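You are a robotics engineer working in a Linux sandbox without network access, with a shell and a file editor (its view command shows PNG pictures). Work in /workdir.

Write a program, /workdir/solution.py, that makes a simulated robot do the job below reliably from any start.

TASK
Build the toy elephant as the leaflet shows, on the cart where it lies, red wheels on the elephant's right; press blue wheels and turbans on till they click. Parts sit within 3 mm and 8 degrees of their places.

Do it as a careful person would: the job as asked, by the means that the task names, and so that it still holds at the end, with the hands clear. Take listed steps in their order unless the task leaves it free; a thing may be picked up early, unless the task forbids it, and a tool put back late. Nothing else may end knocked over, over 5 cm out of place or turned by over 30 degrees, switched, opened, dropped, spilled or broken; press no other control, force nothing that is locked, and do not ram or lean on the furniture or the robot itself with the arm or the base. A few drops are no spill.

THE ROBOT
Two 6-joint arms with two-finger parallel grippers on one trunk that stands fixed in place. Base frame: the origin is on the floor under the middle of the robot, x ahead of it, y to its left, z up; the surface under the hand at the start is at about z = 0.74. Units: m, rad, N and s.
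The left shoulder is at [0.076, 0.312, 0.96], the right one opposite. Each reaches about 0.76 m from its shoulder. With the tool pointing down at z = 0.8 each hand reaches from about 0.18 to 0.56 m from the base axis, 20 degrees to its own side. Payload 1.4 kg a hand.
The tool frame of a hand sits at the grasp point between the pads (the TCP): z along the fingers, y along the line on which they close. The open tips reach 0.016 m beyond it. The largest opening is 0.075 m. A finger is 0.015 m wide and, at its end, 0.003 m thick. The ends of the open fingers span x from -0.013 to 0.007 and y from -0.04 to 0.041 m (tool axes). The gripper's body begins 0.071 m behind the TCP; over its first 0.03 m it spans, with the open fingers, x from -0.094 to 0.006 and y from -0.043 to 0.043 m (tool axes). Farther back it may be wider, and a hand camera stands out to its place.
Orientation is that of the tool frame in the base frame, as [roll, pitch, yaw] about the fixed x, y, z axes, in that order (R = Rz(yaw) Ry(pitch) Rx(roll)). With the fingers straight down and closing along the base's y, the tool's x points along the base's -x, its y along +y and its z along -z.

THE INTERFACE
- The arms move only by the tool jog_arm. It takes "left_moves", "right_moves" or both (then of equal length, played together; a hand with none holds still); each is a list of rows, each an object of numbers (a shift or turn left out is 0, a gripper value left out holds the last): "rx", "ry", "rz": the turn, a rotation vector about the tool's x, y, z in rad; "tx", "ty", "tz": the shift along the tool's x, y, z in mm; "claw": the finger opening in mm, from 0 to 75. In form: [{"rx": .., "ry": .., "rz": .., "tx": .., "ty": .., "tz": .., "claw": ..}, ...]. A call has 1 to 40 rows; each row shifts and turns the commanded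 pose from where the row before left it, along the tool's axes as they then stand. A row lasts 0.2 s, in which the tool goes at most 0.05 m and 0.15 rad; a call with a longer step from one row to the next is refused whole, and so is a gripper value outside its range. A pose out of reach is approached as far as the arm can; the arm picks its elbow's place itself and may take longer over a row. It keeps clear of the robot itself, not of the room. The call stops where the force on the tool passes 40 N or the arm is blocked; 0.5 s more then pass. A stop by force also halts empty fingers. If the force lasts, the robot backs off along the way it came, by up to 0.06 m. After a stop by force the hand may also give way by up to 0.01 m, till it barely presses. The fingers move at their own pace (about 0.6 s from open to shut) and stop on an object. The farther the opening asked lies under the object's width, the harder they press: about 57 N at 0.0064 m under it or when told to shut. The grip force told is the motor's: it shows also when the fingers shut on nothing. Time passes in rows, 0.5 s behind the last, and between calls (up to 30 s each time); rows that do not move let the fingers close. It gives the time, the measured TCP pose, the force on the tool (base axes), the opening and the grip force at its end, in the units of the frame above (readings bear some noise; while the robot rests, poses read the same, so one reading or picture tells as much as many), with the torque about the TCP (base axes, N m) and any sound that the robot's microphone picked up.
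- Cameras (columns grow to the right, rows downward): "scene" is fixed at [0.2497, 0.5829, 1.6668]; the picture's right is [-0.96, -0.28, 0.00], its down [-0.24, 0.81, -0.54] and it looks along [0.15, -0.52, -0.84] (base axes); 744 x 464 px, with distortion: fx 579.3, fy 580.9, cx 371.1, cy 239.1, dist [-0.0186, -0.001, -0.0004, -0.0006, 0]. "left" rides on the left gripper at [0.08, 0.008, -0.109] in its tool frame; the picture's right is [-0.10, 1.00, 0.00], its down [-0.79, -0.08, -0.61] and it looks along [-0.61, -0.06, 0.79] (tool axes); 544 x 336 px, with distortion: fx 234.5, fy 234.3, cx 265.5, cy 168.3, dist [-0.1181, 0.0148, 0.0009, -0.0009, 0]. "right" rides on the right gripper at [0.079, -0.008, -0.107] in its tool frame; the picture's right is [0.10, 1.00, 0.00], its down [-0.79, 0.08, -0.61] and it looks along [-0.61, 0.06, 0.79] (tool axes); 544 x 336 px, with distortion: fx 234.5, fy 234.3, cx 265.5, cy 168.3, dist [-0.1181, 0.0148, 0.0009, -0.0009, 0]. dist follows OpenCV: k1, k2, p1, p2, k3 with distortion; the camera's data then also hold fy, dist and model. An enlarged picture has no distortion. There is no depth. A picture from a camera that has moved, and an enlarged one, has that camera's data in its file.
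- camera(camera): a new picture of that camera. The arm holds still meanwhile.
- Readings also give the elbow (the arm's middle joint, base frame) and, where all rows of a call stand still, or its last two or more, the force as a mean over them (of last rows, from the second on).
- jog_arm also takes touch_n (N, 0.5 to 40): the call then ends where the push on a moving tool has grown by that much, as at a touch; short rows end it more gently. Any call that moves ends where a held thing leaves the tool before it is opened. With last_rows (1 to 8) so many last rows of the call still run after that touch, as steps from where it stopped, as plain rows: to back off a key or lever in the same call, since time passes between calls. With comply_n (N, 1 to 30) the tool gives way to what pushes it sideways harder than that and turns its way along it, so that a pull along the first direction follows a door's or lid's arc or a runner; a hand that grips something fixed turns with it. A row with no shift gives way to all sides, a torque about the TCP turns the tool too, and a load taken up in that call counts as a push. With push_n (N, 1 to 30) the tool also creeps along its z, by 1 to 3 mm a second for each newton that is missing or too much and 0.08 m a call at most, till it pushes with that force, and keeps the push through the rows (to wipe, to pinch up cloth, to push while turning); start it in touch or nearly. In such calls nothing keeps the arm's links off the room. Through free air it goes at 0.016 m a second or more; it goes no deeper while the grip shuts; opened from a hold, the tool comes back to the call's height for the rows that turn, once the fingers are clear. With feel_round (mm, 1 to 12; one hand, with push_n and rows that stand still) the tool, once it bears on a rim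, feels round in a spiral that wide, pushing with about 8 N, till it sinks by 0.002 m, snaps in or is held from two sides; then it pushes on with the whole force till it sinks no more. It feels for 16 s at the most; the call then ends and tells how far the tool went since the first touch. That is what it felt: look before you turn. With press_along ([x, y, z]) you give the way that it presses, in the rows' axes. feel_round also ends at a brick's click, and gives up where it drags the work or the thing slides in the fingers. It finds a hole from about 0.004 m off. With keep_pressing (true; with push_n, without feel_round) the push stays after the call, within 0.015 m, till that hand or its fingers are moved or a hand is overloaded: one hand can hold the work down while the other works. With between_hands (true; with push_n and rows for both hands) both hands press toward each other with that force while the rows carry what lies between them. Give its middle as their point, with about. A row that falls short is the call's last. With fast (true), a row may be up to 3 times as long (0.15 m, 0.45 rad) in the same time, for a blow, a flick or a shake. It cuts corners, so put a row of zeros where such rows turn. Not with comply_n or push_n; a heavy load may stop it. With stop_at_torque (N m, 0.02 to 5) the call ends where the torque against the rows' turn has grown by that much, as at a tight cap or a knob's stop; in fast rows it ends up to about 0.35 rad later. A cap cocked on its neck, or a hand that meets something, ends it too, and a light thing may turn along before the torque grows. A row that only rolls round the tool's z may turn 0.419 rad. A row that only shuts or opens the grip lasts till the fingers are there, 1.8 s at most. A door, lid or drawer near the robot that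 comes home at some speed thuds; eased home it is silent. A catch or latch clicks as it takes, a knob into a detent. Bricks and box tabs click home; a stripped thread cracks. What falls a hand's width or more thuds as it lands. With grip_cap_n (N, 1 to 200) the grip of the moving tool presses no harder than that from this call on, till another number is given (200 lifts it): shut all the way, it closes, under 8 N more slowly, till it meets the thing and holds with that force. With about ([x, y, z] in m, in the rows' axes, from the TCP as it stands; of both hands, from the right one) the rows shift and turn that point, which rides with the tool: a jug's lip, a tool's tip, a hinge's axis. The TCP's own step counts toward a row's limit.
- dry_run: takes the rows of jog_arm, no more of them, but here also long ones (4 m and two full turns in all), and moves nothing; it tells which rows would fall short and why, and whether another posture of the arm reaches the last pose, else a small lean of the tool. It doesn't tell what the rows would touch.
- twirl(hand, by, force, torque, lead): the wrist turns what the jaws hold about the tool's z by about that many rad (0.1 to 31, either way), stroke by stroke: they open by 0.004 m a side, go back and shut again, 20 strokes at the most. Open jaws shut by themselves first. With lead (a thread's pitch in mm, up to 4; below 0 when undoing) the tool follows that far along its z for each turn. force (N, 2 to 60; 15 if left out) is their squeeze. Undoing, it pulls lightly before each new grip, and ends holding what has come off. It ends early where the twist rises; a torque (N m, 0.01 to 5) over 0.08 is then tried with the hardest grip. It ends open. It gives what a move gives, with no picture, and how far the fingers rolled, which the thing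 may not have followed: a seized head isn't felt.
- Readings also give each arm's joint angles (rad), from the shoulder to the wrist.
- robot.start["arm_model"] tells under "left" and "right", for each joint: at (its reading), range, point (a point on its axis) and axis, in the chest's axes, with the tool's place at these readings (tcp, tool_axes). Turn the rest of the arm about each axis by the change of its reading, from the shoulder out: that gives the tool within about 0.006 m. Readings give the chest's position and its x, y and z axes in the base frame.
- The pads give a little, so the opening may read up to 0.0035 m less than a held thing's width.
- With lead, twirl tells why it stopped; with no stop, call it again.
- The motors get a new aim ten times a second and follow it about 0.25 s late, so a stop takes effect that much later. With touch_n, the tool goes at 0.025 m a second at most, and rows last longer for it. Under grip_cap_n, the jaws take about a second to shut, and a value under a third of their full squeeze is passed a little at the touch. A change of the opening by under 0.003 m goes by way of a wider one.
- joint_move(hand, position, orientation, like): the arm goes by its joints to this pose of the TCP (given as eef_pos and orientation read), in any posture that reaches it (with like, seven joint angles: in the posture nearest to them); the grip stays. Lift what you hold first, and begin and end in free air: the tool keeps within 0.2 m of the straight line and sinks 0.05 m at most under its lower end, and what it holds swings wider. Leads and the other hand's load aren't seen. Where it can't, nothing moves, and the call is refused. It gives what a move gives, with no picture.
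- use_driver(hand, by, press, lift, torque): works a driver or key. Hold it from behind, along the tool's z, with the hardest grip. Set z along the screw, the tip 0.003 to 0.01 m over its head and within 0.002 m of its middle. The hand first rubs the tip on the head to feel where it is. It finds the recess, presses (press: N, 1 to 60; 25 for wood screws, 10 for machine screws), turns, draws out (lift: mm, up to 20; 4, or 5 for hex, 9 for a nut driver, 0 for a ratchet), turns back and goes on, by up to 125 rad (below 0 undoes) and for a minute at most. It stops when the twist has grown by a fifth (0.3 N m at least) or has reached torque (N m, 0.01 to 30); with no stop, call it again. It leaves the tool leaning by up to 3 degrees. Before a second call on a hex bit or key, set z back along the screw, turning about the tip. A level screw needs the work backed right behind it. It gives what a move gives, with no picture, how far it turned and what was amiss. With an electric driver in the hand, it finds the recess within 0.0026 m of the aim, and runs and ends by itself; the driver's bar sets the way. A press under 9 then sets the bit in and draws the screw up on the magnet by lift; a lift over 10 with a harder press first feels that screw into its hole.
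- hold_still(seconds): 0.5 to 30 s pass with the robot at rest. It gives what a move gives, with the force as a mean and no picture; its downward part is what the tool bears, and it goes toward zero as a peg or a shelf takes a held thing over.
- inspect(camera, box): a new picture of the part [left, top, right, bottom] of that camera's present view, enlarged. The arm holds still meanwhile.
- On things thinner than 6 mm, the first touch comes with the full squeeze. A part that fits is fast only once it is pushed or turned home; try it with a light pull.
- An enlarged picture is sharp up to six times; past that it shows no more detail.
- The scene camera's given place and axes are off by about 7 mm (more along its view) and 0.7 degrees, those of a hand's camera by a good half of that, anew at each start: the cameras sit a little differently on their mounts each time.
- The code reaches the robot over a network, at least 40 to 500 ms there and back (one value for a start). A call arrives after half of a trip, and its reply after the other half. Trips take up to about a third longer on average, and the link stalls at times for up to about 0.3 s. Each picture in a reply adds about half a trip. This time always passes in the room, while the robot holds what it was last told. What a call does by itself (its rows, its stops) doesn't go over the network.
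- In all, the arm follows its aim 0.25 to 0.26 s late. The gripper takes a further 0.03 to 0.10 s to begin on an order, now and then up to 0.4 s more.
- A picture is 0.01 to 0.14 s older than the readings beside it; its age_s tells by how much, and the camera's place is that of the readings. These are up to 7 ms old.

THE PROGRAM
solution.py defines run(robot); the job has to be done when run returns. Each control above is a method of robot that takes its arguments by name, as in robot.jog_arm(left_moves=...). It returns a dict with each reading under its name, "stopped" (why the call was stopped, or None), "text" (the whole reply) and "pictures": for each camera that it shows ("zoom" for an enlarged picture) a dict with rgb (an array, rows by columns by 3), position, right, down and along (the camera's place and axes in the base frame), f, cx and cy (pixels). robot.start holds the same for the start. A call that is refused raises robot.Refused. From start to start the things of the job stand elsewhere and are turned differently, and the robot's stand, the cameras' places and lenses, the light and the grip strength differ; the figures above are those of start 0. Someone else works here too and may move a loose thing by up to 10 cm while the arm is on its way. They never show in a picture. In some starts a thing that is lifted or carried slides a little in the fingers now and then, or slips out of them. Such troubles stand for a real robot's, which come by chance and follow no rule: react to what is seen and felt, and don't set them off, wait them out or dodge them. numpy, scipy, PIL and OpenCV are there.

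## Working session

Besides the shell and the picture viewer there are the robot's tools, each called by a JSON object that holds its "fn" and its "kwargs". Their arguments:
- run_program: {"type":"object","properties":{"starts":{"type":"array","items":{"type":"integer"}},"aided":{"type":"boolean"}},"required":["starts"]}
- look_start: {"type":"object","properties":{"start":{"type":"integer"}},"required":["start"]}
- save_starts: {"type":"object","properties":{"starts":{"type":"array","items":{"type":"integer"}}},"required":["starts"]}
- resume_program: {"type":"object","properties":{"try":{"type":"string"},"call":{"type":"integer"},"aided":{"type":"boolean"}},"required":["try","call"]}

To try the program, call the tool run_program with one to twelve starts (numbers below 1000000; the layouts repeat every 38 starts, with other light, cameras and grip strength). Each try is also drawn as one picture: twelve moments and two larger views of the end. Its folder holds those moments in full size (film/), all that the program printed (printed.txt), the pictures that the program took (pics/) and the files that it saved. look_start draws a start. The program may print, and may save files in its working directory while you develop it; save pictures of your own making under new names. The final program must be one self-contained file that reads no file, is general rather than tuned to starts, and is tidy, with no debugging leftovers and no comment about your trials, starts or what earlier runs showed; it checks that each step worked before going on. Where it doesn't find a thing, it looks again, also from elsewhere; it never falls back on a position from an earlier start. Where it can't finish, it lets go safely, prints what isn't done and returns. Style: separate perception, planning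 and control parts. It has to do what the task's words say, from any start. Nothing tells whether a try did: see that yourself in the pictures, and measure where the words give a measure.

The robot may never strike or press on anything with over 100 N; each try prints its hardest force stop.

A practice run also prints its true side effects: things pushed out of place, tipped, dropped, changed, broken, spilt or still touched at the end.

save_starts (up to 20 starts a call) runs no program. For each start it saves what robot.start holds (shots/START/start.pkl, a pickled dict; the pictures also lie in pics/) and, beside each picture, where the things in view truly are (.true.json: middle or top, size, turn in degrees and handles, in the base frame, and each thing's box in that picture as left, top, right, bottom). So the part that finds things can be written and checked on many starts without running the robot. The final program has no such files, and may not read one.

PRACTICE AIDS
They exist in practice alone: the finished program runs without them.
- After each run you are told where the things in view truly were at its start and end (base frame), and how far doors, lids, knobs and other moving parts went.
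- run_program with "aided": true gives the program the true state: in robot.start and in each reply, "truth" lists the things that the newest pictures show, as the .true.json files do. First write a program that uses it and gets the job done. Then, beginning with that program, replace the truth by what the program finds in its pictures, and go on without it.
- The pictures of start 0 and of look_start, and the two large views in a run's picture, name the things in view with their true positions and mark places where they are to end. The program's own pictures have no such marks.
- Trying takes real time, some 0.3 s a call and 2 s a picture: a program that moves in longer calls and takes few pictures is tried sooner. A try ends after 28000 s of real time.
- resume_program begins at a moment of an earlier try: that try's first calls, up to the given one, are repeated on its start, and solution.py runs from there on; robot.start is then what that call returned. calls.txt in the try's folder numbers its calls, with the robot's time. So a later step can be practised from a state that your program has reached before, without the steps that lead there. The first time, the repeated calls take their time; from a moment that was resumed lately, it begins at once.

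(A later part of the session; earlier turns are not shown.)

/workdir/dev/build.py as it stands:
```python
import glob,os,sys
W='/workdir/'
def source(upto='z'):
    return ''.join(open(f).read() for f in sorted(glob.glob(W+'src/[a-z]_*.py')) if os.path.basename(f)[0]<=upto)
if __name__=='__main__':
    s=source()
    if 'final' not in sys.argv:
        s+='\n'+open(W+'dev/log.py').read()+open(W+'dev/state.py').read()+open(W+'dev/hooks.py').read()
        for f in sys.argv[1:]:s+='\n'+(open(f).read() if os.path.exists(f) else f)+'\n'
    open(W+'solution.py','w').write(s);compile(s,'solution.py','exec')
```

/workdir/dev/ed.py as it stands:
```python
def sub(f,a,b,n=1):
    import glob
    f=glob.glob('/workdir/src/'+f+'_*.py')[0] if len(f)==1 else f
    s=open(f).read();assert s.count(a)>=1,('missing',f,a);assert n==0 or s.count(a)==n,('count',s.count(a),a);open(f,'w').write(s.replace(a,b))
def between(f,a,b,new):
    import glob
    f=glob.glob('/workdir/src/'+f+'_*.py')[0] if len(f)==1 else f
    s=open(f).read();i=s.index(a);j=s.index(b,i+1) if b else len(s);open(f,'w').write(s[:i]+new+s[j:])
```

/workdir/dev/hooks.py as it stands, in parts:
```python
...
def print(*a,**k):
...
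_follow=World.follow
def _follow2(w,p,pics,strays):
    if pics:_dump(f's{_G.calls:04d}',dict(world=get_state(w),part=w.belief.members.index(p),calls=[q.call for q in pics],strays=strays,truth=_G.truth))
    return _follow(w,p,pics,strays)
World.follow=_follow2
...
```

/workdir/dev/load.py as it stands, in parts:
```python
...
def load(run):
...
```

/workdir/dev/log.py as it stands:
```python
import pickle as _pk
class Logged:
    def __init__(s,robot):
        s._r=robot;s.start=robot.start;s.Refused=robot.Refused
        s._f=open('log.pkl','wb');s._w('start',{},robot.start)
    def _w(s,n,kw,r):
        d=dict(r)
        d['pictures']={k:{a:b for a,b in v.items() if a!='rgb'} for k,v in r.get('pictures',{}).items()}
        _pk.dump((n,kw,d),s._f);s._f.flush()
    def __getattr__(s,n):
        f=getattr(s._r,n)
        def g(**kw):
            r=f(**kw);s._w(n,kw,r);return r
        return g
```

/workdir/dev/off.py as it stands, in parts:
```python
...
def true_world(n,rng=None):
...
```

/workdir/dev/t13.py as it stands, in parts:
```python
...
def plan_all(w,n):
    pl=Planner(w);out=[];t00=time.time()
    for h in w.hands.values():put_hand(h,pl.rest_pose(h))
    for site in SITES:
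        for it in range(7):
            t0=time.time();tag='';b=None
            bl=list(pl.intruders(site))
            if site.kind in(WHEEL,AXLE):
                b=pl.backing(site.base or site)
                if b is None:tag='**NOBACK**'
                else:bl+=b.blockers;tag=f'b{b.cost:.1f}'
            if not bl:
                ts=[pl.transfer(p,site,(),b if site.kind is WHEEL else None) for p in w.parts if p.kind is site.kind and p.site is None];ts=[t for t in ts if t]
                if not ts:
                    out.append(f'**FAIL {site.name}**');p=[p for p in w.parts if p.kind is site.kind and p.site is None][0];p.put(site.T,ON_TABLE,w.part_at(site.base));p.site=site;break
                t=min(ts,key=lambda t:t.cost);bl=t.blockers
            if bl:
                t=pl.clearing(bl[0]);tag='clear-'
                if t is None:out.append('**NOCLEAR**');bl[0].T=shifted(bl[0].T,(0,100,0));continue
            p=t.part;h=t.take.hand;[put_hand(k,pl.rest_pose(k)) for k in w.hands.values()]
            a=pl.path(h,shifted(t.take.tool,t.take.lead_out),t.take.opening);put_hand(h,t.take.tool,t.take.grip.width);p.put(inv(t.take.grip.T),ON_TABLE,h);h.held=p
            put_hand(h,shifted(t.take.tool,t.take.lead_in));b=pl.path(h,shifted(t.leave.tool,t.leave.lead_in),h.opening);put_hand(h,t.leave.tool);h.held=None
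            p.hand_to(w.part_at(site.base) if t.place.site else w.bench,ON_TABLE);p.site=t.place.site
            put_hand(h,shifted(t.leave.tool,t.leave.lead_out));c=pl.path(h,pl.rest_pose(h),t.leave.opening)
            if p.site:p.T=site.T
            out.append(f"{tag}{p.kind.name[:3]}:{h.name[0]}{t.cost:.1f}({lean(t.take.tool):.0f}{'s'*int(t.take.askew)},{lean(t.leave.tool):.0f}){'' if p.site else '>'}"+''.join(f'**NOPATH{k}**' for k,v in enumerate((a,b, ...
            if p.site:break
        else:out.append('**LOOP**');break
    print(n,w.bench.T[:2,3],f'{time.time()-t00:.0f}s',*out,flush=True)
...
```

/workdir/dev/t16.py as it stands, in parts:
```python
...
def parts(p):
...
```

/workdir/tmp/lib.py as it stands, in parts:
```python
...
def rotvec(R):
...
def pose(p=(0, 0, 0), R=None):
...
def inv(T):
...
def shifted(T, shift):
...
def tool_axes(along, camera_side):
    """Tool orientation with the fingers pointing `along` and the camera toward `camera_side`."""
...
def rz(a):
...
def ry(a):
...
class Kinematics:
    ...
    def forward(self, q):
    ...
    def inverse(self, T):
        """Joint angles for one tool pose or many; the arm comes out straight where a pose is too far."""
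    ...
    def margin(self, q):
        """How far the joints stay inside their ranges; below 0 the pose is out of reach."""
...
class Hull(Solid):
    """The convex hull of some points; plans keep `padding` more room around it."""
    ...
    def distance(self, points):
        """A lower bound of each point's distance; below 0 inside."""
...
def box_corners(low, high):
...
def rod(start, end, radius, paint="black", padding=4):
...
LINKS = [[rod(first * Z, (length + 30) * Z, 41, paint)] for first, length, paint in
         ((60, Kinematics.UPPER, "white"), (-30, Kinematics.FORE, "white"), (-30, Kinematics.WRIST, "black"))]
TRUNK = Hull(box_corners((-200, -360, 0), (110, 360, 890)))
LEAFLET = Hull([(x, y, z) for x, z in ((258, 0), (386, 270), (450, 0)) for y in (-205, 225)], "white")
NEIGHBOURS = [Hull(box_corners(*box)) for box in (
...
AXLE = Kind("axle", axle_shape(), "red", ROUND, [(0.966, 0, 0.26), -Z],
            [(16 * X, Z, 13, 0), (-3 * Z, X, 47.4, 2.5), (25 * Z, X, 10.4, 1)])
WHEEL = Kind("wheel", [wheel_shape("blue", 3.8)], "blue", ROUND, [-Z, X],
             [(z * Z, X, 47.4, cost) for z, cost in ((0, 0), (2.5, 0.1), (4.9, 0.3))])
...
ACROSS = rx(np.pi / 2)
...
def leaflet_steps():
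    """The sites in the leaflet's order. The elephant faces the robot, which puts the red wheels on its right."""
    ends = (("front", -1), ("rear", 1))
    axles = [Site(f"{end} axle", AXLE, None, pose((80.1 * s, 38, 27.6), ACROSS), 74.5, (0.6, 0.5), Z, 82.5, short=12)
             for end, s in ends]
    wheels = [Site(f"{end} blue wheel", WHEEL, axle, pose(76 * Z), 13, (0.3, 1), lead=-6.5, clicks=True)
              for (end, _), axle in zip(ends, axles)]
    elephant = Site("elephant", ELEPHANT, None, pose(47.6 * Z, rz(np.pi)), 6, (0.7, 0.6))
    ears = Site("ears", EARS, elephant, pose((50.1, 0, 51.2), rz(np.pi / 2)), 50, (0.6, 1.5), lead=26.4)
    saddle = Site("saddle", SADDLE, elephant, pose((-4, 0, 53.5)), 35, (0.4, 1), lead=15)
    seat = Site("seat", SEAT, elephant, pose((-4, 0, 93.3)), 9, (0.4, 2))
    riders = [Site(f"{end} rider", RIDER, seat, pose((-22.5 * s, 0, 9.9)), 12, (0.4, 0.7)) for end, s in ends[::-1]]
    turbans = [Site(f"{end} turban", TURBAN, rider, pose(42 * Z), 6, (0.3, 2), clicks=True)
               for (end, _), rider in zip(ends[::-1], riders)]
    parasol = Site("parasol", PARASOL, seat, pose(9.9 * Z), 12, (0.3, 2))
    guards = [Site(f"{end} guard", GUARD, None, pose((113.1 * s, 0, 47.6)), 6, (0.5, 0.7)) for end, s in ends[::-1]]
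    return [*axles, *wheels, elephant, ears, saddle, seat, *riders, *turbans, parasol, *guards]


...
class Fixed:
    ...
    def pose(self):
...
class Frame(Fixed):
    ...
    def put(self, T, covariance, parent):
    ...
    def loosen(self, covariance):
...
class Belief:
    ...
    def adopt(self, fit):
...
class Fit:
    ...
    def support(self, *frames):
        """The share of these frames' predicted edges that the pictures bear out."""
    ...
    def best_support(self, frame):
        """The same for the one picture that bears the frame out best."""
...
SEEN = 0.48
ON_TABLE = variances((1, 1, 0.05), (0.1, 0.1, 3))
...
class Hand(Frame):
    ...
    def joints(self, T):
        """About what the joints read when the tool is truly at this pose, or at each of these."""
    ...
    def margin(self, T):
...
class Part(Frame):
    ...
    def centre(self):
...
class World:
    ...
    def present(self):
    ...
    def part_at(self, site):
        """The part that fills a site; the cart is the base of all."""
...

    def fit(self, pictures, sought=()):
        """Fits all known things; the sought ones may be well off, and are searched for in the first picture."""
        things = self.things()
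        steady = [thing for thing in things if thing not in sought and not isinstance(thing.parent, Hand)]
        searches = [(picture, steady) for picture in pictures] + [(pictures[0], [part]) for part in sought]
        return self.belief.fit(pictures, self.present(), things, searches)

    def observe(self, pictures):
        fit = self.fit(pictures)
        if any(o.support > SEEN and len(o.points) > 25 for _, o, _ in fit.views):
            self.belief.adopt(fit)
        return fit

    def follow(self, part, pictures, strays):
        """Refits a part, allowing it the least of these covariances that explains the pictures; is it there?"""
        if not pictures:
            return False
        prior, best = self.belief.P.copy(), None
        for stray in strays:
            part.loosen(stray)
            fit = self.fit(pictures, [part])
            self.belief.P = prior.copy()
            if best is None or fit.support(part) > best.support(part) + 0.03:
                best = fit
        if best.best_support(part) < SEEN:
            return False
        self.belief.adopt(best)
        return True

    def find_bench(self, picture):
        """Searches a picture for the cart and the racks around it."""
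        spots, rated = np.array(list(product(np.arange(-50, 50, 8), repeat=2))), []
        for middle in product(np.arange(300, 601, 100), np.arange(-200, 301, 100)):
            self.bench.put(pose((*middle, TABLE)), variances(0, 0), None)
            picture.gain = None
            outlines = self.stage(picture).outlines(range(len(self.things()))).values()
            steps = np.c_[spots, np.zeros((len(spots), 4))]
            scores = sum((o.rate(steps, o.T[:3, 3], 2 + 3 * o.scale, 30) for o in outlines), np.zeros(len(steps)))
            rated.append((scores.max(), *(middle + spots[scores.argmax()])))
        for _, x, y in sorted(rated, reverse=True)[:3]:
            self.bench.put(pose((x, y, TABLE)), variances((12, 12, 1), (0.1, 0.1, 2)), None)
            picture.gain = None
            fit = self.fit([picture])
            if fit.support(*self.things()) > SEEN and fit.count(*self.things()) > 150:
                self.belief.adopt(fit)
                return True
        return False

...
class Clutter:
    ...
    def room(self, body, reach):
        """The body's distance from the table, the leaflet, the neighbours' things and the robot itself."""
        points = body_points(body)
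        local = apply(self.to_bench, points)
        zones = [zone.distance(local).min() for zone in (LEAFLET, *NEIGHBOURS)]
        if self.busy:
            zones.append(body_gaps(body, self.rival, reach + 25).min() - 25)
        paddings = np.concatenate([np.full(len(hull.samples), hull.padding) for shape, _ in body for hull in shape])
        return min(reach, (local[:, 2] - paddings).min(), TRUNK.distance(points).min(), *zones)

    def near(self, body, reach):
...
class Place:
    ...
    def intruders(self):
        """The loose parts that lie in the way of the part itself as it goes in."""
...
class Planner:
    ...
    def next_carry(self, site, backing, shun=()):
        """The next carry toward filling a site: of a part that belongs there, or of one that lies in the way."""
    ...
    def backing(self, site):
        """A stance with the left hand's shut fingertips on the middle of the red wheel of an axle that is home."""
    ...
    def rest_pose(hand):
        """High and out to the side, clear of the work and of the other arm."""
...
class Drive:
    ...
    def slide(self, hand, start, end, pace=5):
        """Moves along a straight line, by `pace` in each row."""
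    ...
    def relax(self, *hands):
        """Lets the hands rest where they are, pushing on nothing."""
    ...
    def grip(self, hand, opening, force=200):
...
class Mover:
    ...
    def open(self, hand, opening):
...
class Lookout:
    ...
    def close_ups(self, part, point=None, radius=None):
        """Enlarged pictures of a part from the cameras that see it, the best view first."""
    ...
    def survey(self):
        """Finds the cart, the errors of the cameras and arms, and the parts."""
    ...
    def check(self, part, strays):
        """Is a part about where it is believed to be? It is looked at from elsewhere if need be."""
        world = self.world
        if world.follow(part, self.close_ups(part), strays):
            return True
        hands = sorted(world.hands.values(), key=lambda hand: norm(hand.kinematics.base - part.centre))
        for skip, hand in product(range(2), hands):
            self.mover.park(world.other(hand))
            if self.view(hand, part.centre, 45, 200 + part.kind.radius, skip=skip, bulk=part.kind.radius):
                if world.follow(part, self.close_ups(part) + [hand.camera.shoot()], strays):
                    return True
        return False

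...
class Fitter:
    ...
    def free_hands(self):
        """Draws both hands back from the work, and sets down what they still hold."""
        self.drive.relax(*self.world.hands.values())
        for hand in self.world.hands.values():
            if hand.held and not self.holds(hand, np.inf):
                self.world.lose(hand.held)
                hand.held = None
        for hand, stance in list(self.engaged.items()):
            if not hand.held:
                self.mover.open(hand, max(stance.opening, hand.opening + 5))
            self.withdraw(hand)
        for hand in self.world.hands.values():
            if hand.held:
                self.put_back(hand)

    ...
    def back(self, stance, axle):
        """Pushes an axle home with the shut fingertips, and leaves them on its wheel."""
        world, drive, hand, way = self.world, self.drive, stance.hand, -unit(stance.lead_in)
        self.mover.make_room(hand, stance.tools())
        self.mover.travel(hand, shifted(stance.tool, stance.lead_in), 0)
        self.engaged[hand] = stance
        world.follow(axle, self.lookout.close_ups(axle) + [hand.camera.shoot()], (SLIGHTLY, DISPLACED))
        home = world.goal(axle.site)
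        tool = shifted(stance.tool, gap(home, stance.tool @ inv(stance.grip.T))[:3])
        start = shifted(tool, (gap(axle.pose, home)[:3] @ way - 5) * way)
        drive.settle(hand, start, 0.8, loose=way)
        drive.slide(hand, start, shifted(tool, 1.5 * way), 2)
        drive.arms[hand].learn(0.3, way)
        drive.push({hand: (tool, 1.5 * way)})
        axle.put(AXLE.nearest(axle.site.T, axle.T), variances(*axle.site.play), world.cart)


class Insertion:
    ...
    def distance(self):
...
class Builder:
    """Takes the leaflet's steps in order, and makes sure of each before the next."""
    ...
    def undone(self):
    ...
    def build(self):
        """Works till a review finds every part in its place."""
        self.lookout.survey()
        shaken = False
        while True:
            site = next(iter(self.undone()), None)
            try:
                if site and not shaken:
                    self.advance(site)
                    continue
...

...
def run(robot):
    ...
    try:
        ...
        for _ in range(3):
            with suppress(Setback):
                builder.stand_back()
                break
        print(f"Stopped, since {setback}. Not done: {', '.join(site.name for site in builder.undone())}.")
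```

```bash
cd /workdir && cat > tmp/e.py <<'EOF'
from ed import *
sub('c','TRUNK = Hull(box_corners((-200, -360, 0), (110, 360, 890)))\n',
'''TRUNK = [Hull(box_corners((-200, -700, 0), (182, 700, 866))), Hull(box_corners((-200, -172, 0), (132, 172, 1030))),
         *(rod((60, 300 * side, 0), (60, 300 * side, 1008), 84) for side in (-1, 1))]
''')
sub('c','''pose((80.1 * s, 38, 27.6), ACROSS), 74.5, (0.6, 0.5), Z, 82.5, short=12)
             for end, s in ends]''','''pose((80.1 * s, 37, 27.6), ACROSS), 75.5, ((0.6, 1, 0.6), 0.5), Z, 82.5,
                  short=13) for end, s in ends]''')
sub('c','pose(76 * Z), 13,','pose(76.3 * Z), 12.7,')
sub('c','pose(47.6 * Z, rz(np.pi)), 6,','pose(47.9 * Z, rz(np.pi)), 5.7,')
sub('c','(50.1, 0, 51.2), rz(np.pi / 2)), 50,','(50.1, 0, 52.1), rz(np.pi / 2)), 49.5,')
sub('c','(-4, 0, 53.5)), 35,','(-4, 0, 54.4)), 34.5,')
sub('c','(-4, 0, 93.3)), 9,','(-4, 0, 94.2)), 8.5,')
sub('c','(113.1 * s, 0, 47.6)), 6,','(113.1 * s, 0, 47.8)), 5.8,')
sub('j','drive.slide(hand, start, shifted(tool, 1.5 * way), 2)','drive.slide(hand, start, shifted(tool, 0.5 * way), 2)')
sub('g','''        return min(reach, (local[:, 2] - paddings).min(), TRUNK.distance(points).min(), *zones)
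''','''        outer = np.concatenate([np.full(len(hull.samples), shape is not LINKS[0]) for shape, _ in body for hull in shape])
        zones += [zone.distance(points[outer]).min() for zone in TRUNK]
        return min(reach, (local[:, 2] - paddings).min(), *zones)
''')
# family-wise search, two-stage check
between('f','    def fit(self, pictures, sought=()):','    def observe(','''    def family(self, part):
        """A part with all that has been fitted to it."""
        return [part, *(kin for child in self.parts if child.parent is part for kin in self.family(child))]

    def fit(self, pictures, sought=()):
        """Fits all known things; the sought ones may be well off, and are searched for in the first picture."""
        things = self.things()
        steady = [thing for thing in things if thing not in sought and not isinstance(thing.parent, Hand)]
        searches = [(picture, steady) for picture in pictures] + [(pictures[0], sought)]
        return self.belief.fit(pictures, self.present(), things, searches)

''')
between('f','    def follow(self, part, pictures, strays):','    def find_bench(','''    def follow(self, part, pictures, strays, wary=False):
        """Refits a part, allowing it the least of these covariances that explains the pictures; is it there?

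        If `wary`, only the first is believed, and only where no other explains them better.
        """
        if not pictures:
            return False
        prior, family, fits = self.belief.P.copy(), self.family(part), []
        for stray in strays:
            part.loosen(stray)
            fit = self.fit(pictures, family)
            self.belief.P = prior.copy()
            if not fits or fit.support(*family) > fits[-1].support(*family) + 0.03:
                fits.append(fit)
        if fits[-1].best_support(part) < SEEN or (wary and len(fits) > 1):
            return False
        self.belief.adopt(fits[-1])
        return True

''')
sub('i','''        """Is a part about where it is believed to be? It is looked at from elsewhere if need be."""
        world = self.world
        if world.follow(part, self.close_ups(part), strays):''','''        """Is a part about where it is believed to be? Where that is in doubt, it is looked at from elsewhere."""
        world = self.world
        if world.follow(part, self.close_ups(part), strays, wary=True):''')
sub('j','''        self.drive.relax(*self.world.hands.values())
        for hand in self.world.hands.values():
            if hand.held and not''','''        with suppress(Setback):
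            self.drive.relax(*self.world.hands.values())
        for hand in self.world.hands.values():
            if hand.held and not''')
sub('k','''        self.lookout.survey()
        shaken = False
        while True:
            site = next(iter(self.undone()), None)
            try:
                if site and not shaken:''','''        surveyed = shaken = False
        while True:
            site = next(iter(self.undone()), None)
            try:
                if not surveyed:
                    self.lookout.survey()
                    surveyed = True
                if site and not shaken:''')
H='/workdir/dev/hooks.py'
sub(H,'def _follow2(w,p,pics,strays):','def _follow2(w,p,pics,strays,**k):')
sub(H,'return _follow(w,p,pics,strays)','return _follow(w,p,pics,strays,**k)')
T='/workdir/dev/t13.py'
between(T,"            bl=list(pl.intruders(site))","            p=t.part;",'''            if site.kind in(WHEEL,AXLE):
                b=pl.backing(site.base or site)
                tag='**NOBACK**' if b is None else f'b{b.cost:.1f}'
            t=pl.next_carry(site,b)
            if t is None:
                out.append(f'**FAIL {site.name}**');p=[p for p in w.parts if p.kind is site.kind and p.site is None][0];p.put(site.T,ON_TABLE,w.part_at(site.base));p.site=site;break
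            if t.part.kind is not site.kind:tag='clear-'
''')
EOF
PYTHONPATH=dev python tmp/e.py && cd dev && (timeout 550 python t13.py 0 1 2 3 4 5 6 7 8 9 > ../tmp/o1.txt 2>&1 & timeout 550 python t13.py 10 11 12 13 14 15 16 17 18 19 > ../tmp/o2.txt 2>&1; wait); cat ../tmp/o1.txt ../tmp/o2.txt
```

```text
0 [433.  80.] 53s b0.5axl:l0.4(0,0) clear-sad:l0.0(0,0)> b0.5axl:l0.4(5,5) clear-rid:l0.0(0,0)> b0.5whe:r1.6(40,40)[9s] clear-par:r0.1(11,11)> b0.5whe:r1.6(35,35) ele:l0.2(20,20) ear:r0.5(20,20) sad:l0.0(10,10) sea:l0.5(10,10) rid:l1.5(10,10) rid:r1.8(40,40) tur:l1.8(-10,-10) tur:r2.1(30,30) par:r3.0(-39,90) gua:l0.5(-10,-10)[5s] gua:r0.7(-10,-10)[5s]
1 [483. 130.] 41s b0.5axl:l0.4(0,0) b0.6axl:l0.5(0,15) b0.5whe:r1.6(40,40) b0.6whe:r2.4(35,38) ele:l2.9(20,20) ear:r1.5(50,50) sad:l0.1(10,10) sea:l0.5(10,10) rid:l1.5(20,20) rid:l7.5(50,50)> rid:l1.1(10,10) tur:l2.1(30,30) tur:l2.6(40,40) par:r6.1(21,21)> par:r2.9(-39,90) gua:l1.0(30,30) gua:r0.5(-20,-20)
2 [433.  80.] 41s b0.6axl:l0.4(0,0) clear-ele:l0.4(30,30)> b0.5axl:l0.4(5,5) b0.5whe:r1.6(40,40)[7s] b0.5whe:r1.6(35,35) ele:l5.9(-50s,-50) ear:r0.5(20,20) sad:l0.0(10,10) sea:l0.5(10,10) rid:l1.5(20,20) rid:r1.8(40,40) tur:r2.4(30,30) tur:r2.1(30,30) par:r5.0(-39,90) gua:r1.5(40,40) gua:r2.7(50,50)**NOPATH1**[5s]
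3 [433.  80.] 59s clear-sad:r0.1(-10,-10)> b0.5axl:l0.4(0,0) b0.5axl:l0.4(5,5) b0.5whe:r1.6(40,40)[9s] b0.5whe:r1.6(35,35) ele:l4.5(0s,0) ear:r0.5(20,20) sad:l1.5(10,10) sea:l3.0(40,40)[5s] rid:l1.5(10,10)[5s] rid:r1.5(-20,-20) tur:l1.6(20,20) tur:r2.1(30,30) par:r5.9(-1,-1)> par:r2.9(-39,90) gua:r1.5(40,40) gua:r0.7(-10,-10)[7s]
4 [533. 130.] 59s clear-tur:l1.2(0,0)> b0.5axl:l0.4(0,0) **FAIL rear axle** b0.5whe:r1.6(40,40)[5s] **FAIL rear blue wheel** ele:l3.3(30,30) ear:r5.2(51s,50) sad:l5.0(40,40)> sad:l0.2(20,20) sea:l0.4(20,20) rid:l2.2(30,30) rid:r5.8(50,50)> rid:l1.5(-20,-20) tur:l2.1(30,30) tur:l1.6(20,20) par:l3.2(51,-80)[7s] gua:l2.6(50,50)[6s] gua:l1.4(40,40)[5s]
5 [433.  30.] 57s b0.5axl:l0.4(0,0) b0.5axl:l0.5(10,10) b0.5whe:r1.6(40,40)[9s] clear-tur:r2.8(-10,-10)> b0.5whe:r1.6(35,35) ele:l2.3(10,10) ear:r0.5(20,20) sad:l3.1(0,0)>[6s] sad:l0.1(10,10) sea:l0.6(10,10) rid:l1.6(40,40)[7s] rid:r1.5(30,30) tur:l1.6(20,20) tur:r1.6(20,20) par:r4.7(59,-70) gua:r1.1(30,30) gua:r0.7(-10,-10)[6s]
6 [433.  80.] 54s b0.5axl:l0.4(0,0) b0.5axl:l0.6(20,5) b0.5whe:r1.6(40,40)[9s] b0.5whe:r1.6(35,35) ele:l0.0(10,10) ear:r0.5(20,20) sad:l0.0(10,10) sea:l0.4(20,20) rid:l1.5(20,20) rid:l1.6(40,40) tur:l1.6(20,20)[6s] tur:r2.1(30,30) par:r6.0(1,1)> par:r2.9(-39,90) gua:l1.0(30,30)[5s] gua:r0.7(-10,-10)[6s]
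7 [483. -20.] 51s b0.5axl:l0.4(0,0) b0.6axl:l0.6(-5,25) b0.5whe:r1.6(-15,-21)[9s] clear-tur:r2.6(30,30)> b0.6whe:r0.7(-15,-15) ele:l7.0(40,40)> ele:l3.2(30,30) ear:r2.1(21s,20) sad:r0.2(20,20) sea:l3.5(30s,30) rid:l1.8(30,30) rid:r1.3(20,20) tur:r2.1(30,30) tur:r1.6(20,20) par:r3.9(-39,90) gua:r1.6(50,50) gua:r0.7(-10,-10)
8 [383. 130.] 54s b0.5axl:l0.4(0,0) clear-sea:l0.4(0,0)> b0.5axl:l0.4(0,0) b0.5whe:r1.6(40,40)**NOPATH1**[10s] b0.5whe:r1.6(35,35) ele:l0.0(-0,-0) ear:l0.5(20,20) sad:l0.0(0,0) sea:l0.2(0,0) rid:l1.6(40,40)[6s] rid:l2.9(-20,-20)[6s] tur:l1.6(20,20) tur:r2.1(30,30) par:r3.3(-39,90) gua:l0.3(0,0)[7s] **FAIL front guard**
9 [383.  80.] 51s b0.5axl:l0.4(0,0) b0.7axl:l0.4(0,0) clear-gua:l0.0(0,0)> b0.5whe:r1.6(40,40)[9s] b0.7whe:r1.6(35,35) ele:l0.0(-0,-0) ear:r0.5(20,20) sad:l0.0(10,10) **FAIL seat** rid:l1.4(10,10) rid:l1.7(-20,-20) tur:l1.3(10,10) tur:r1.6(20,20) par:r3.1(49,-80)**NOPATH1** gua:l0.3(-0,0) gua:r1.5(0,0)**NOPATH1**
10 [383. 180.] 57s b0.5axl:l0.4(0,0) clear-ele:l0.8(0,0)> b0.5axl:l0.4(0,0) b0.5whe:r1.6(35,35)[10s] b0.5whe:r3.0(38,35) ele:r1.6(40,40)**NOPATH2** ear:l0.5(20,20) sad:l0.0(0,0) sea:l0.2(0,0) rid:l1.1(0,0) rid:l1.7(40,40) tur:l1.1(0,0) tur:l1.0(0,0) par:l3.5(59,-70) gua:l0.3(0,0) gua:r5.1(-10,-10)> gua:l2.0(-30,-30)
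11 [433.  80.] 47s b0.5axl:l0.4(0,0) b0.5axl:l0.4(5,5) clear-rid:l0.0(0,0)> b0.5whe:r2.1(30,30)[10s] b0.5whe:r1.7(35,35) ele:l0.2(20,20) ear:r0.5(20,20) sad:l0.0(10,10) sea:l0.5(10,10) rid:l1.5(10,10) rid:r1.8(40,40) tur:l1.6(20,20) tur:r2.1(30,30) par:r4.3(-48,90) gua:l0.5(-10,-10)[7s] gua:r0.7(-10,-10)
12 [433.  30.] 74s b0.5axl:l0.4(0,0) clear-sad:l0.0(10,10)> b0.5axl:l0.5(10,10) b0.5whe:r1.6(40,40)[9s] clear-par:r0.0(-1,-1)>[12s] b0.5whe:r1.6(35,35) ele:l0.0(10,10) ear:r0.5(20,20) sad:l0.1(10,10) sea:r3.0(30,30)[5s] rid:l1.5(20,20)[5s] rid:r1.3(20,20) tur:l1.6(20,20) tur:r2.1(30,30) par:r5.9(-1,-1)> par:r2.9(-39,90) gua:l0.9(30,30)[9s] gua:r0.9(0,0)**NOPATH1**[8s]
13 [483.  80.] 56s b0.5axl:l0.4(0,0) clear-ele:l0.8(40,40)> b0.6axl:l0.5(0,15) b0.5whe:r2.1(38,35)[11s] b0.6whe:r2.9(38,38)[6s] ele:l6.7(40,40)> ele:l3.0(-10,-10) ear:r1.4(40,40) sad:l0.4(30,30) sea:l0.4(20,20) rid:l1.5(20,20) rid:r1.9(30,30) tur:l1.9(20,20) tur:r2.6(40,40) par:l3.6(59,-70)[6s] gua:l1.2(30,30) gua:r0.7(-10,-10)
14 [533.  80.] 49s b0.5axl:l0.4(0,0) b0.7axl:l0.7(10,25) b0.5whe:r1.6(40,40)[7s] clear-gua:r0.8(40,40)> b0.7whe:r3.0(-15,-33) ele:l0.8(40,40) ear:r5.4(41s,40) sad:l0.4(30,30) sea:l0.7(30,30) rid:l1.3(30,30) rid:l1.1(20,20) tur:l2.6(40,40) tur:r2.6(40,40) par:r6.1(23,19)> par:r2.9(-39,90) gua:l2.6(50,50) gua:r0.8(-10,-10)
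15 [433. 180.] 44s b0.5axl:l0.4(0,0) **FAIL rear axle** clear-rid:l0.0(0,0)> b0.5whe:r1.6(40,40)[7s] **FAIL rear blue wheel** ele:l0.0(10,10) ear:l0.6(30,30) sad:l0.4(30,30) sea:l0.3(0,0) rid:l1.4(10,10) rid:r2.8(40,40) tur:l1.4(10,10) tur:l1.3(10,10) par:l3.5(59,-70) gua:l0.3(0,0) gua:l1.1(-20,-20)[5s]
16 [383. 130.] 63s b0.5axl:l0.4(0,0) b0.5axl:l0.4(0,0) b0.5whe:r1.6(40,40)[8s] b0.5whe:r2.1(30,30) ele:l0.5(-10,-10) ear:l0.5(20,20) sad:l0.0(0,0) sea:l0.6(10,10) rid:l1.6(40,40)[10s] **FAIL front rider** tur:l1.3(10,10)[5s] tur:l1.1(0,0) par:l3.5(59,-70)[6s] gua:l0.3(-10,-10) gua:r1.5(0,0)**NOPATH1**[7s]
17 [533.  80.] 60s clear-sea:l0.4(10,10)> b0.5axl:l0.4(0,0) clear-sad:l1.2(30,30)> b0.7axl:l0.7(10,25) clear-tur:l1.2(0,0)> b0.5whe:r1.6(40,40)[7s] b0.7whe:r4.6(-10,-46)[8s] ele:l3.5(40,40) ear:r5.0(41s,40) sad:l0.5(30,30) sea:l0.7(30,30) rid:l1.3(30,30) rid:r1.8(40,40) tur:l2.2(30,30) tur:l2.6(40,40) par:r9.6(56,49)> par:r2.9(-39,90) gua:l2.6(50,50)[5s] gua:l1.5(-10,-10)[6s]
18 [433. -20.] 51s clear-sea:r0.4(0,0)> b0.5axl:l0.4(0,0) b0.5axl:l0.5(0,15) clear-tur:l1.2(0,0)> b0.5whe:r1.6(40,40)[8s] b0.5whe:r2.3(-21,-15) ele:l3.5(30,30)> ele:l0.0(10,10) ear:r0.3(10,10) sad:l0.3(20,20) sea:r0.6(10,10) rid:r1.5(20,20)[6s] rid:r1.6(-20,-20) tur:r1.6(20,20) tur:r2.6(40,40) par:r2.9(-39,90) gua:r0.9(30,30) gua:r0.7(-10,-10)[6s]
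19 [433.  80.] 48s b0.5axl:l0.4(0,0) clear-sea:l0.4(0,0)> b0.7axl:l0.4(-5,10) clear-tur:l1.2(0,0)> b0.5whe:r1.6(40,40)[6s] b0.7whe:r1.6(35,35) ele:l0.3(-0,-0) ear:r0.5(20,20) sad:l2.6(0,0) sea:l0.5(10,10) rid:l1.5(20,20) rid:r1.8(40,40) tur:l1.6(20,20) tur:r2.1(30,30) par:r5.9(1,1)> par:r2.9(-39,90) gua:l0.8(30,30) gua:r2.7(50,50)**NOPATH1**[6s]
```

```bash
cd /workdir/dev && cat > t19.py <<'EOF'
from off import *
for n in range(20):
    w=true_world(n)
    print(n,w.bench.T[:2,3],' '.join(f'{p.kind.name[:3]}({p.centre[0]:.0f},{p.centre[1]:.0f})' for p in w.parts[5:]))
EOF
python t19.py; ls ../runs/020_start1; head -c 1500 ../tmp/x.py
```

```text
0 [433.  80.] par(494,-17) ele(558,370) sad(486,200) sea(367,424) rid(598,-87) rid(376,9) gua(268,-143) gua(259,-209) tur(599,-33) tur(309,19)
1 [483. 130.] par(616,-180) ele(589,400) sad(318,423) sea(293,333) rid(364,12) rid(678,88) gua(282,-195) gua(505,-142) tur(472,-92) tur(459,-175)
2 [433.  80.] par(301,-260) ele(515,194) sad(516,263) sea(477,362) rid(608,-122) rid(460,-66) gua(702,-174) gua(455,-279) tur(423,-216) tur(628,-225)
3 [433.  80.] par(263,-341) ele(579,307) sad(321,153) sea(238,128) rid(339,-239) rid(261,-59) gua(598,-15) gua(446,-234) tur(275,-206) tur(471,-282)
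4 [533. 130.] par(478,-138) ele(627,306) sad(706,375) sea(473,456) rid(652,28) rid(350,-210) gua(341,20) gua(524,29) tur(423,185) tur(347,106)
5 [433.  30.] par(577,-286) ele(528,266) sad(235,416) sea(330,365) rid(579,-69) rid(476,-164) gua(363,-228) gua(247,-307) tur(506,-13) tur(313,-233)
6 [433.  80.] par(483,-233) ele(535,392) sad(493,250) sea(599,240) rid(342,-176) rid(636,103) gua(473,-141) gua(379,-277) tur(614,-117) tur(468,-63)
7 [483. -20.] par(342,-312) ele(663,221) sad(342,68) sea(321,287) rid(290,-78) rid(506,-275) gua(537,-153) gua(533,-215) tur(560,-90) tur(342,-388)
8 [383. 130.] par(326,31) ele(537,394) sad(372,451) sea(495,217) rid(198,55) rid(404,-222) gua(185,171) gua(297,-121) tur(556,-65) tur(274,-197)
9 [383.  80.] par(492,-272) ele(511,308) sad(514,158) sea(190,350) rid(411,-67) rid(539,16) gua(283,17) gua(411,-279) tur(396,202) tur(295,-231)
10 [383. 180.] par(561,56) ele(489,344) sad(294,490) sea(519,442) rid(367,-106) rid(442,-195) gua(269,79) gua(535,-68) tur(312,89) tur(426,21)
11 [433.  80.] par(344,-184) ele(587,361) sad(465,348) sea(264,167) rid(369,6) rid(624,-140) gua(392,-277) gua(486,-7) tur(656,-237) tur(237,-200)
12 [433.  30.] par(480,-58) ele(545,261) sad(523,111) sea(240,97) rid(414,-266) rid(240,-83) gua(494,-216) gua(365,-203) tur(239,-4) tur(592,-84)
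13 [483.  80.] par(431,-116) ele(573,242) sad(616,419) sea(348,412) rid(280,-165) rid(388,-215) gua(285,-10) gua(513,-171) tur(593,-252) tur(271,-86)
14 [533.  80.] par(621,-257) ele(633,398) sad(329,147) sea(342,318) rid(396,173) rid(357,-138) gua(345,0) gua(593,19) tur(509,-149) tur(367,-278)
15 [433. 180.] par(266,-117) ele(552,377) sad(566,525) sea(244,445) rid(631,-95) rid(344,114) gua(474,40) gua(388,-119) tur(456,-22) tur(366,-68)
16 [383. 130.] par(302,-173) ele(510,448) sad(300,452) sea(522,216) rid(188,89) rid(424,-138) gua(290,-236) gua(219,-80) tur(424,27) tur(272,-104)
17 [533.  80.] par(761,-182) ele(656,309) sad(627,176) sea(422,159) rid(369,-19) rid(577,-96) gua(503,170) gua(423,-138) tur(410,-234) tur(423,17)
18 [433. -20.] par(292,-240) ele(642,224) sad(244,298) sea(345,73) rid(227,-85) rid(343,-392) gua(268,-72) gua(466,-387) tur(356,-102) tur(697,-335)
19 [433.  80.] par(511,-286) ele(578,238) sad(232,337) sea(496,214) rid(250,-201) rid(570,-96) gua(650,-203) gua(380,-178) tur(254,-266) tur(366,15)
calls.txt
film
film.png
out.pkl
pics
printed.txt
solution.py
trace.txt
def run(robot):
    import pickle,re
    b=Builder(robot);d=b.drive;out=[];rnd=np.random.default_rng(0)
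    for h in b.world.hands.values():d.run(h,[h.joints(b.planner.rest_pose(h))])
    h=b.world.hands['left'];arm=d.arms[h];K=h.kinematics
    T0=pose([380,120,1000],ry(-.4)@tool_axes(-Z,-X));d.run(h,[K.inverse(T0)])
    box=Hull(box_corners((-100,-150,0),(110,150,1000)))
    while len(out)<450:
        T=pose(rnd.uniform((120,-250,750),(380,420,1080)),rz(rnd.uniform(-3.2,3.2))@ry(rnd.uniform(0,1.1))@tool_axes(-Z,-X)@rz(rnd.uniform(0,6.3)))
        q=K.inverse(T)
        if K.margin(q)<.05:continue
        g=box.distance(body_points(h.body(T,75))).min()
        if not 0<g<110 or (g>70 and rnd.random()<.6):continue
        rows=[];A=arm.aim
        for p in np.linspace(K.inverse(A),q,5)[1:]:
            l=inv(A)@K.forward(p);A=A@l;rows.append(dict(zip(("tx", "ty", "tz", "rx", "ry", "rz"), map(float, (*l[:3,3], *rotvec(l[:3,:3]))))))
        r=robot.dry_run(left_moves=rows);out.append((q,r['text']))
    pickle.dump(out,open('out.pkl','wb'))
```

```bash
cd /workdir && python -c "
import cv2,numpy as np
ims=[cv2.imread(f'shots/{n}/pics/000_scene.png') for n in (4,8,9,15)]
cv2.imwrite('tmp/v.png',np.vstack([np.hstack(ims[:2]),np.hstack(ims[2:])]))"
```

```text
(no output)
```

View /workdir/tmp/v.png

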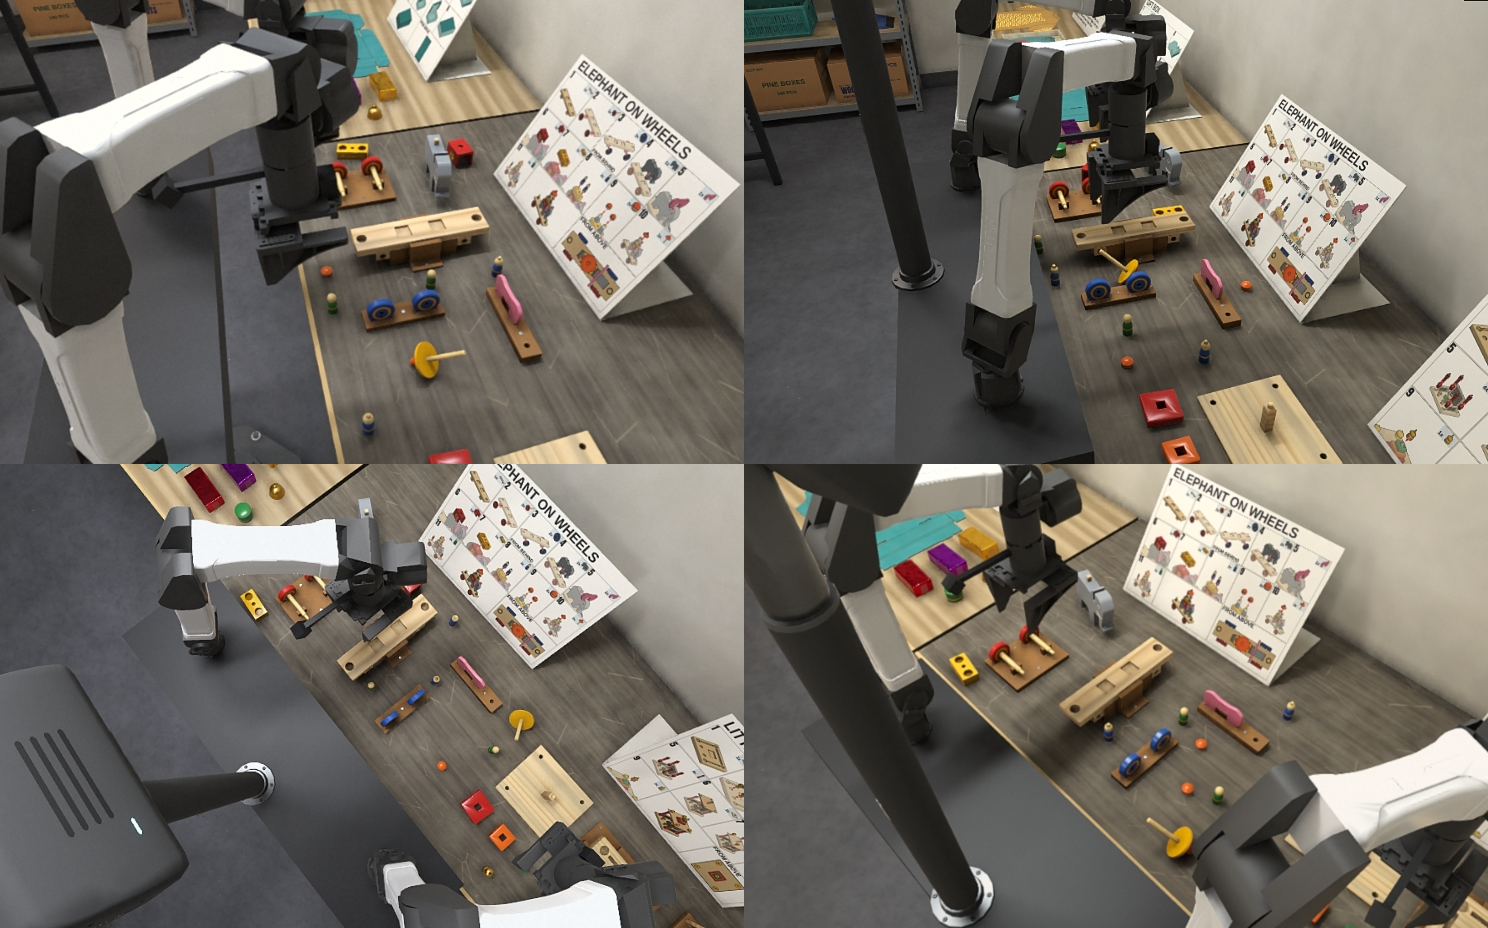

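```bash
cd /workdir && python - <<'EOF'
import pickle
o=pickle.load(open('runs/020_start1/out.pkl','rb'))
seen=set()
import re
for q,t in o:
    k=re.sub(r'[-\d.]+','#',t)
    if k not in seen and len(seen)<6: seen.add(k);print(t[:420]);print()
EOF
cat > tmp/x.py <<'EOF'
def run(robot):
    import pickle,re
    b=Builder(robot);d=b.drive;out=[];rnd=np.random.default_rng(int(robot.start['left_eef_pos'][0]*1e4))
    for h in b.world.hands.values():d.run(h,[h.joints(b.planner.rest_pose(h))])
    h=b.world.hands['left'];arm=d.arms[h];K=h.kinematics
    T0=pose([380,120,1000],ry(-.4)@tool_axes(-Z,-X));d.run(h,[K.inverse(T0)]);d.grip(h,36)
    def row(l):return dict(zip(("tx", "ty", "tz", "rx", "ry", "rz"), map(float, (*l[:3,3], *rotvec(l[:3,:3])))))
    while len(out)<200:
        R=rz(rnd.uniform(-3.2,3.2))@ry(rnd.uniform(0,.9))@tool_axes(-Z,-X)@rz(rnd.uniform(0,6.3))
        if rnd.random()<.7:p=np.array([rnd.uniform(280,300),rnd.uniform(-150,450),rnd.choice([rnd.uniform(750,800),rnd.uniform(750,1050)])]);w=-5*X
        else:p=np.array([rnd.uniform(140,250),rnd.uniform(-100,450),rnd.uniform(880,930)]);w=-5*Z
        Ts=np.array([pose(p+i*w,R) for i in range(35)]);q=K.inverse(Ts);ok=K.margin(q)>.03
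        n=int(np.argmin(np.r_[ok,False]))
        if n<15:continue
        rows=[];A=arm.aim
        for T in [K.forward(x) for x in np.linspace(K.inverse(A),q[0],5)[1:-1]]+list(Ts[:n]):
            l=inv(A)@T;A=T;rows.append(row(l))
        r=robot.dry_run(left_moves=rows);out.append((q[:n],r['text']))
    pickle.dump(out,open('out.pkl','wb'))
EOF
python dev/build.py tmp/x.py
```

```text
every row is in reach

left hand would fall short: row 4 (row 4: the arm would meet the robot's body; short by 0.036 m and 0.105 rad; no clear posture reaches the last pose from here)

left hand would fall short: row 3, 4 (row 3: the arm would meet the robot's body; short by 0.01 m and 0.052 rad; no clear posture reaches the last pose from here)

left hand would fall short: row 4 (row 4: the arm would meet the robot's body; short by 0.013 m and 0.052 rad; no clear posture reaches the last pose from here; it does with the tool turned by [-0.262, 0.035, -0.035] rad about the base axes)

left hand would fall short: row 4 (row 4: the arm would meet the other arm; short by 0.01 m and 0.052 rad; no clear posture reaches the last pose from here; it does with the tool turned by [-0.192, -0.175, 0.035] rad about the base axes)

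left hand would fall short: row 2, 3, 4 (row 2: the arm would meet the robot's body; short by 0.013 m and 0.07 rad; no clear posture reaches the last pose from here)
```

{"fn": "run_program", "kwargs": {"starts": [8,9], "aided": true}}

```text
start 8: the program ran to its end; ended at 82 s after 204 calls; force stops 0; side effects: none; picture: runs/021_start8/film.png
truly, at the start (base frame, m): red wheel with axle middle [0.268, 0.33, 0.768], turned -69.0 degrees; red wheel with axle middle [0.348, 0.33, 0.768], turned -69.0 degrees; wooden elephant middle [0.537, 0.394, 0.791], turned -79.0 degrees; elephant ears middle [0.483, -0.057, 0.77], turned -90.0 degrees; red saddle middle [0.372, 0.451, 0.76], turned 53.0 degrees; yellow seat middle [0.495, 0.217, 0.751], turned 178.0 degrees; toy parasol middle [0.326, 0.031, 0.776], turned 65.0 degrees; blue rider middle [0.198, 0.055, 0.764], turned 149.0 degrees; green guard middle [0.185, 0.171, 0.762], turned 124.0 degrees; blue rider middle [0.404, -0.222, 0.764], turned 168.0 degrees; green guard middle [0.297, -0.121, 0.762], turned 29.0 degrees; blue wheel middle [0.268, -0.02, 0.768], turned 180.0 degrees; blue wheel middle [0.348, -0.02, 0.768], turned 180.0 degrees; orange turban middle [0.556, -0.065, 0.748], turned 50.0 degrees; orange turban middle [0.274, -0.197, 0.748], turned 35.0 degrees; pine toy cart middle [0.383, 0.13, 0.776], turned 180.0 degrees
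truly, at the end (base frame, m): red wheel with axle middle [0.268, 0.33, 0.768], turned -69.0 degrees; red wheel with axle middle [0.348, 0.33, 0.768], turned -69.0 degrees; wooden elephant middle [0.537, 0.394, 0.791], turned -79.0 degrees; elephant ears middle [0.483, -0.057, 0.77], turned -90.0 degrees; red saddle middle [0.372, 0.451, 0.76], turned 53.0 degrees; yellow seat middle [0.495, 0.217, 0.751], turned 178.0 degrees; toy parasol middle [0.326, 0.031, 0.776], turned 65.0 degrees; blue rider middle [0.198, 0.055, 0.764], turned 149.0 degrees; green guard middle [0.185, 0.171, 0.762], turned 124.0 degrees; blue rider middle [0.404, -0.222, 0.764], turned 168.0 degrees; green guard middle [0.297, -0.121, 0.762], turned 29.0 degrees; blue wheel middle [0.268, -0.02, 0.768], turned 180.0 degrees; blue wheel middle [0.348, -0.02, 0.768], turned 180.0 degrees; orange turban middle [0.556, -0.065, 0.748], turned 50.0 degrees; orange turban middle [0.274, -0.197, 0.748], turned 35.0 degrees; pine toy cart middle [0.383, 0.13, 0.776], turned 180.0 degrees

start 9: the program ran to its end; ended at 82 s after 204 calls; force stops 0; side effects: none; picture: runs/021_start9/film.png
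truly, at the start (base frame, m): red wheel with axle middle [0.268, 0.28, 0.768], turned -69.0 degrees; red wheel with axle middle [0.348, 0.28, 0.768], turned -69.0 degrees; wooden elephant middle [0.511, 0.308, 0.791], turned -120.0 degrees; elephant ears middle [0.483, -0.107, 0.77], turned -90.0 degrees; red saddle middle [0.514, 0.158, 0.76], turned 89.0 degrees; yellow seat middle [0.19, 0.35, 0.751], turned 85.0 degrees; toy parasol middle [0.492, -0.272, 0.776], turned 44.0 degrees; blue rider middle [0.411, -0.067, 0.764], turned -173.0 degrees; green guard middle [0.283, 0.017, 0.762], turned -33.0 degrees; blue rider middle [0.539, 0.016, 0.764], turned -72.0 degrees; green guard middle [0.411, -0.279, 0.762], turned -161.0 degrees; blue wheel middle [0.268, -0.07, 0.768], turned 180.0 degrees; blue wheel middle [0.348, -0.07, 0.768], turned 180.0 degrees; orange turban middle [0.396, 0.202, 0.748], turned -102.0 degrees; orange turban middle [0.295, -0.231, 0.748], turned -13.0 degrees; pine toy cart middle [0.383, 0.08, 0.776], turned 180.0 degrees
truly, at the end (base frame, m): red wheel with axle middle [0.268, 0.28, 0.768], turned -69.0 degrees; red wheel with axle middle [0.348, 0.28, 0.768], turned -69.0 degrees; wooden elephant middle [0.511, 0.308, 0.791], turned -120.0 degrees; elephant ears middle [0.483, -0.107, 0.77], turned -90.0 degrees; red saddle middle [0.514, 0.158, 0.76], turned 89.0 degrees; yellow seat middle [0.19, 0.35, 0.751], turned 85.0 degrees; toy parasol middle [0.492, -0.272, 0.776], turned 44.0 degrees; blue rider middle [0.411, -0.067, 0.764], turned -173.0 degrees; green guard middle [0.283, 0.017, 0.762], turned -33.0 degrees; blue rider middle [0.539, 0.016, 0.764], turned -72.0 degrees; green guard middle [0.411, -0.279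, 0.762], turned -161.0 degrees; blue wheel middle [0.268, -0.07, 0.768], turned 180.0 degrees; blue wheel middle [0.348, -0.07, 0.768], turned 180.0 degrees; orange turban middle [0.396, 0.202, 0.748], turned -102.0 degrees; orange turban middle [0.295, -0.231, 0.748], turned -13.0 degrees; pine toy cart middle [0.383, 0.08, 0.776], turned 180.0 degrees
```

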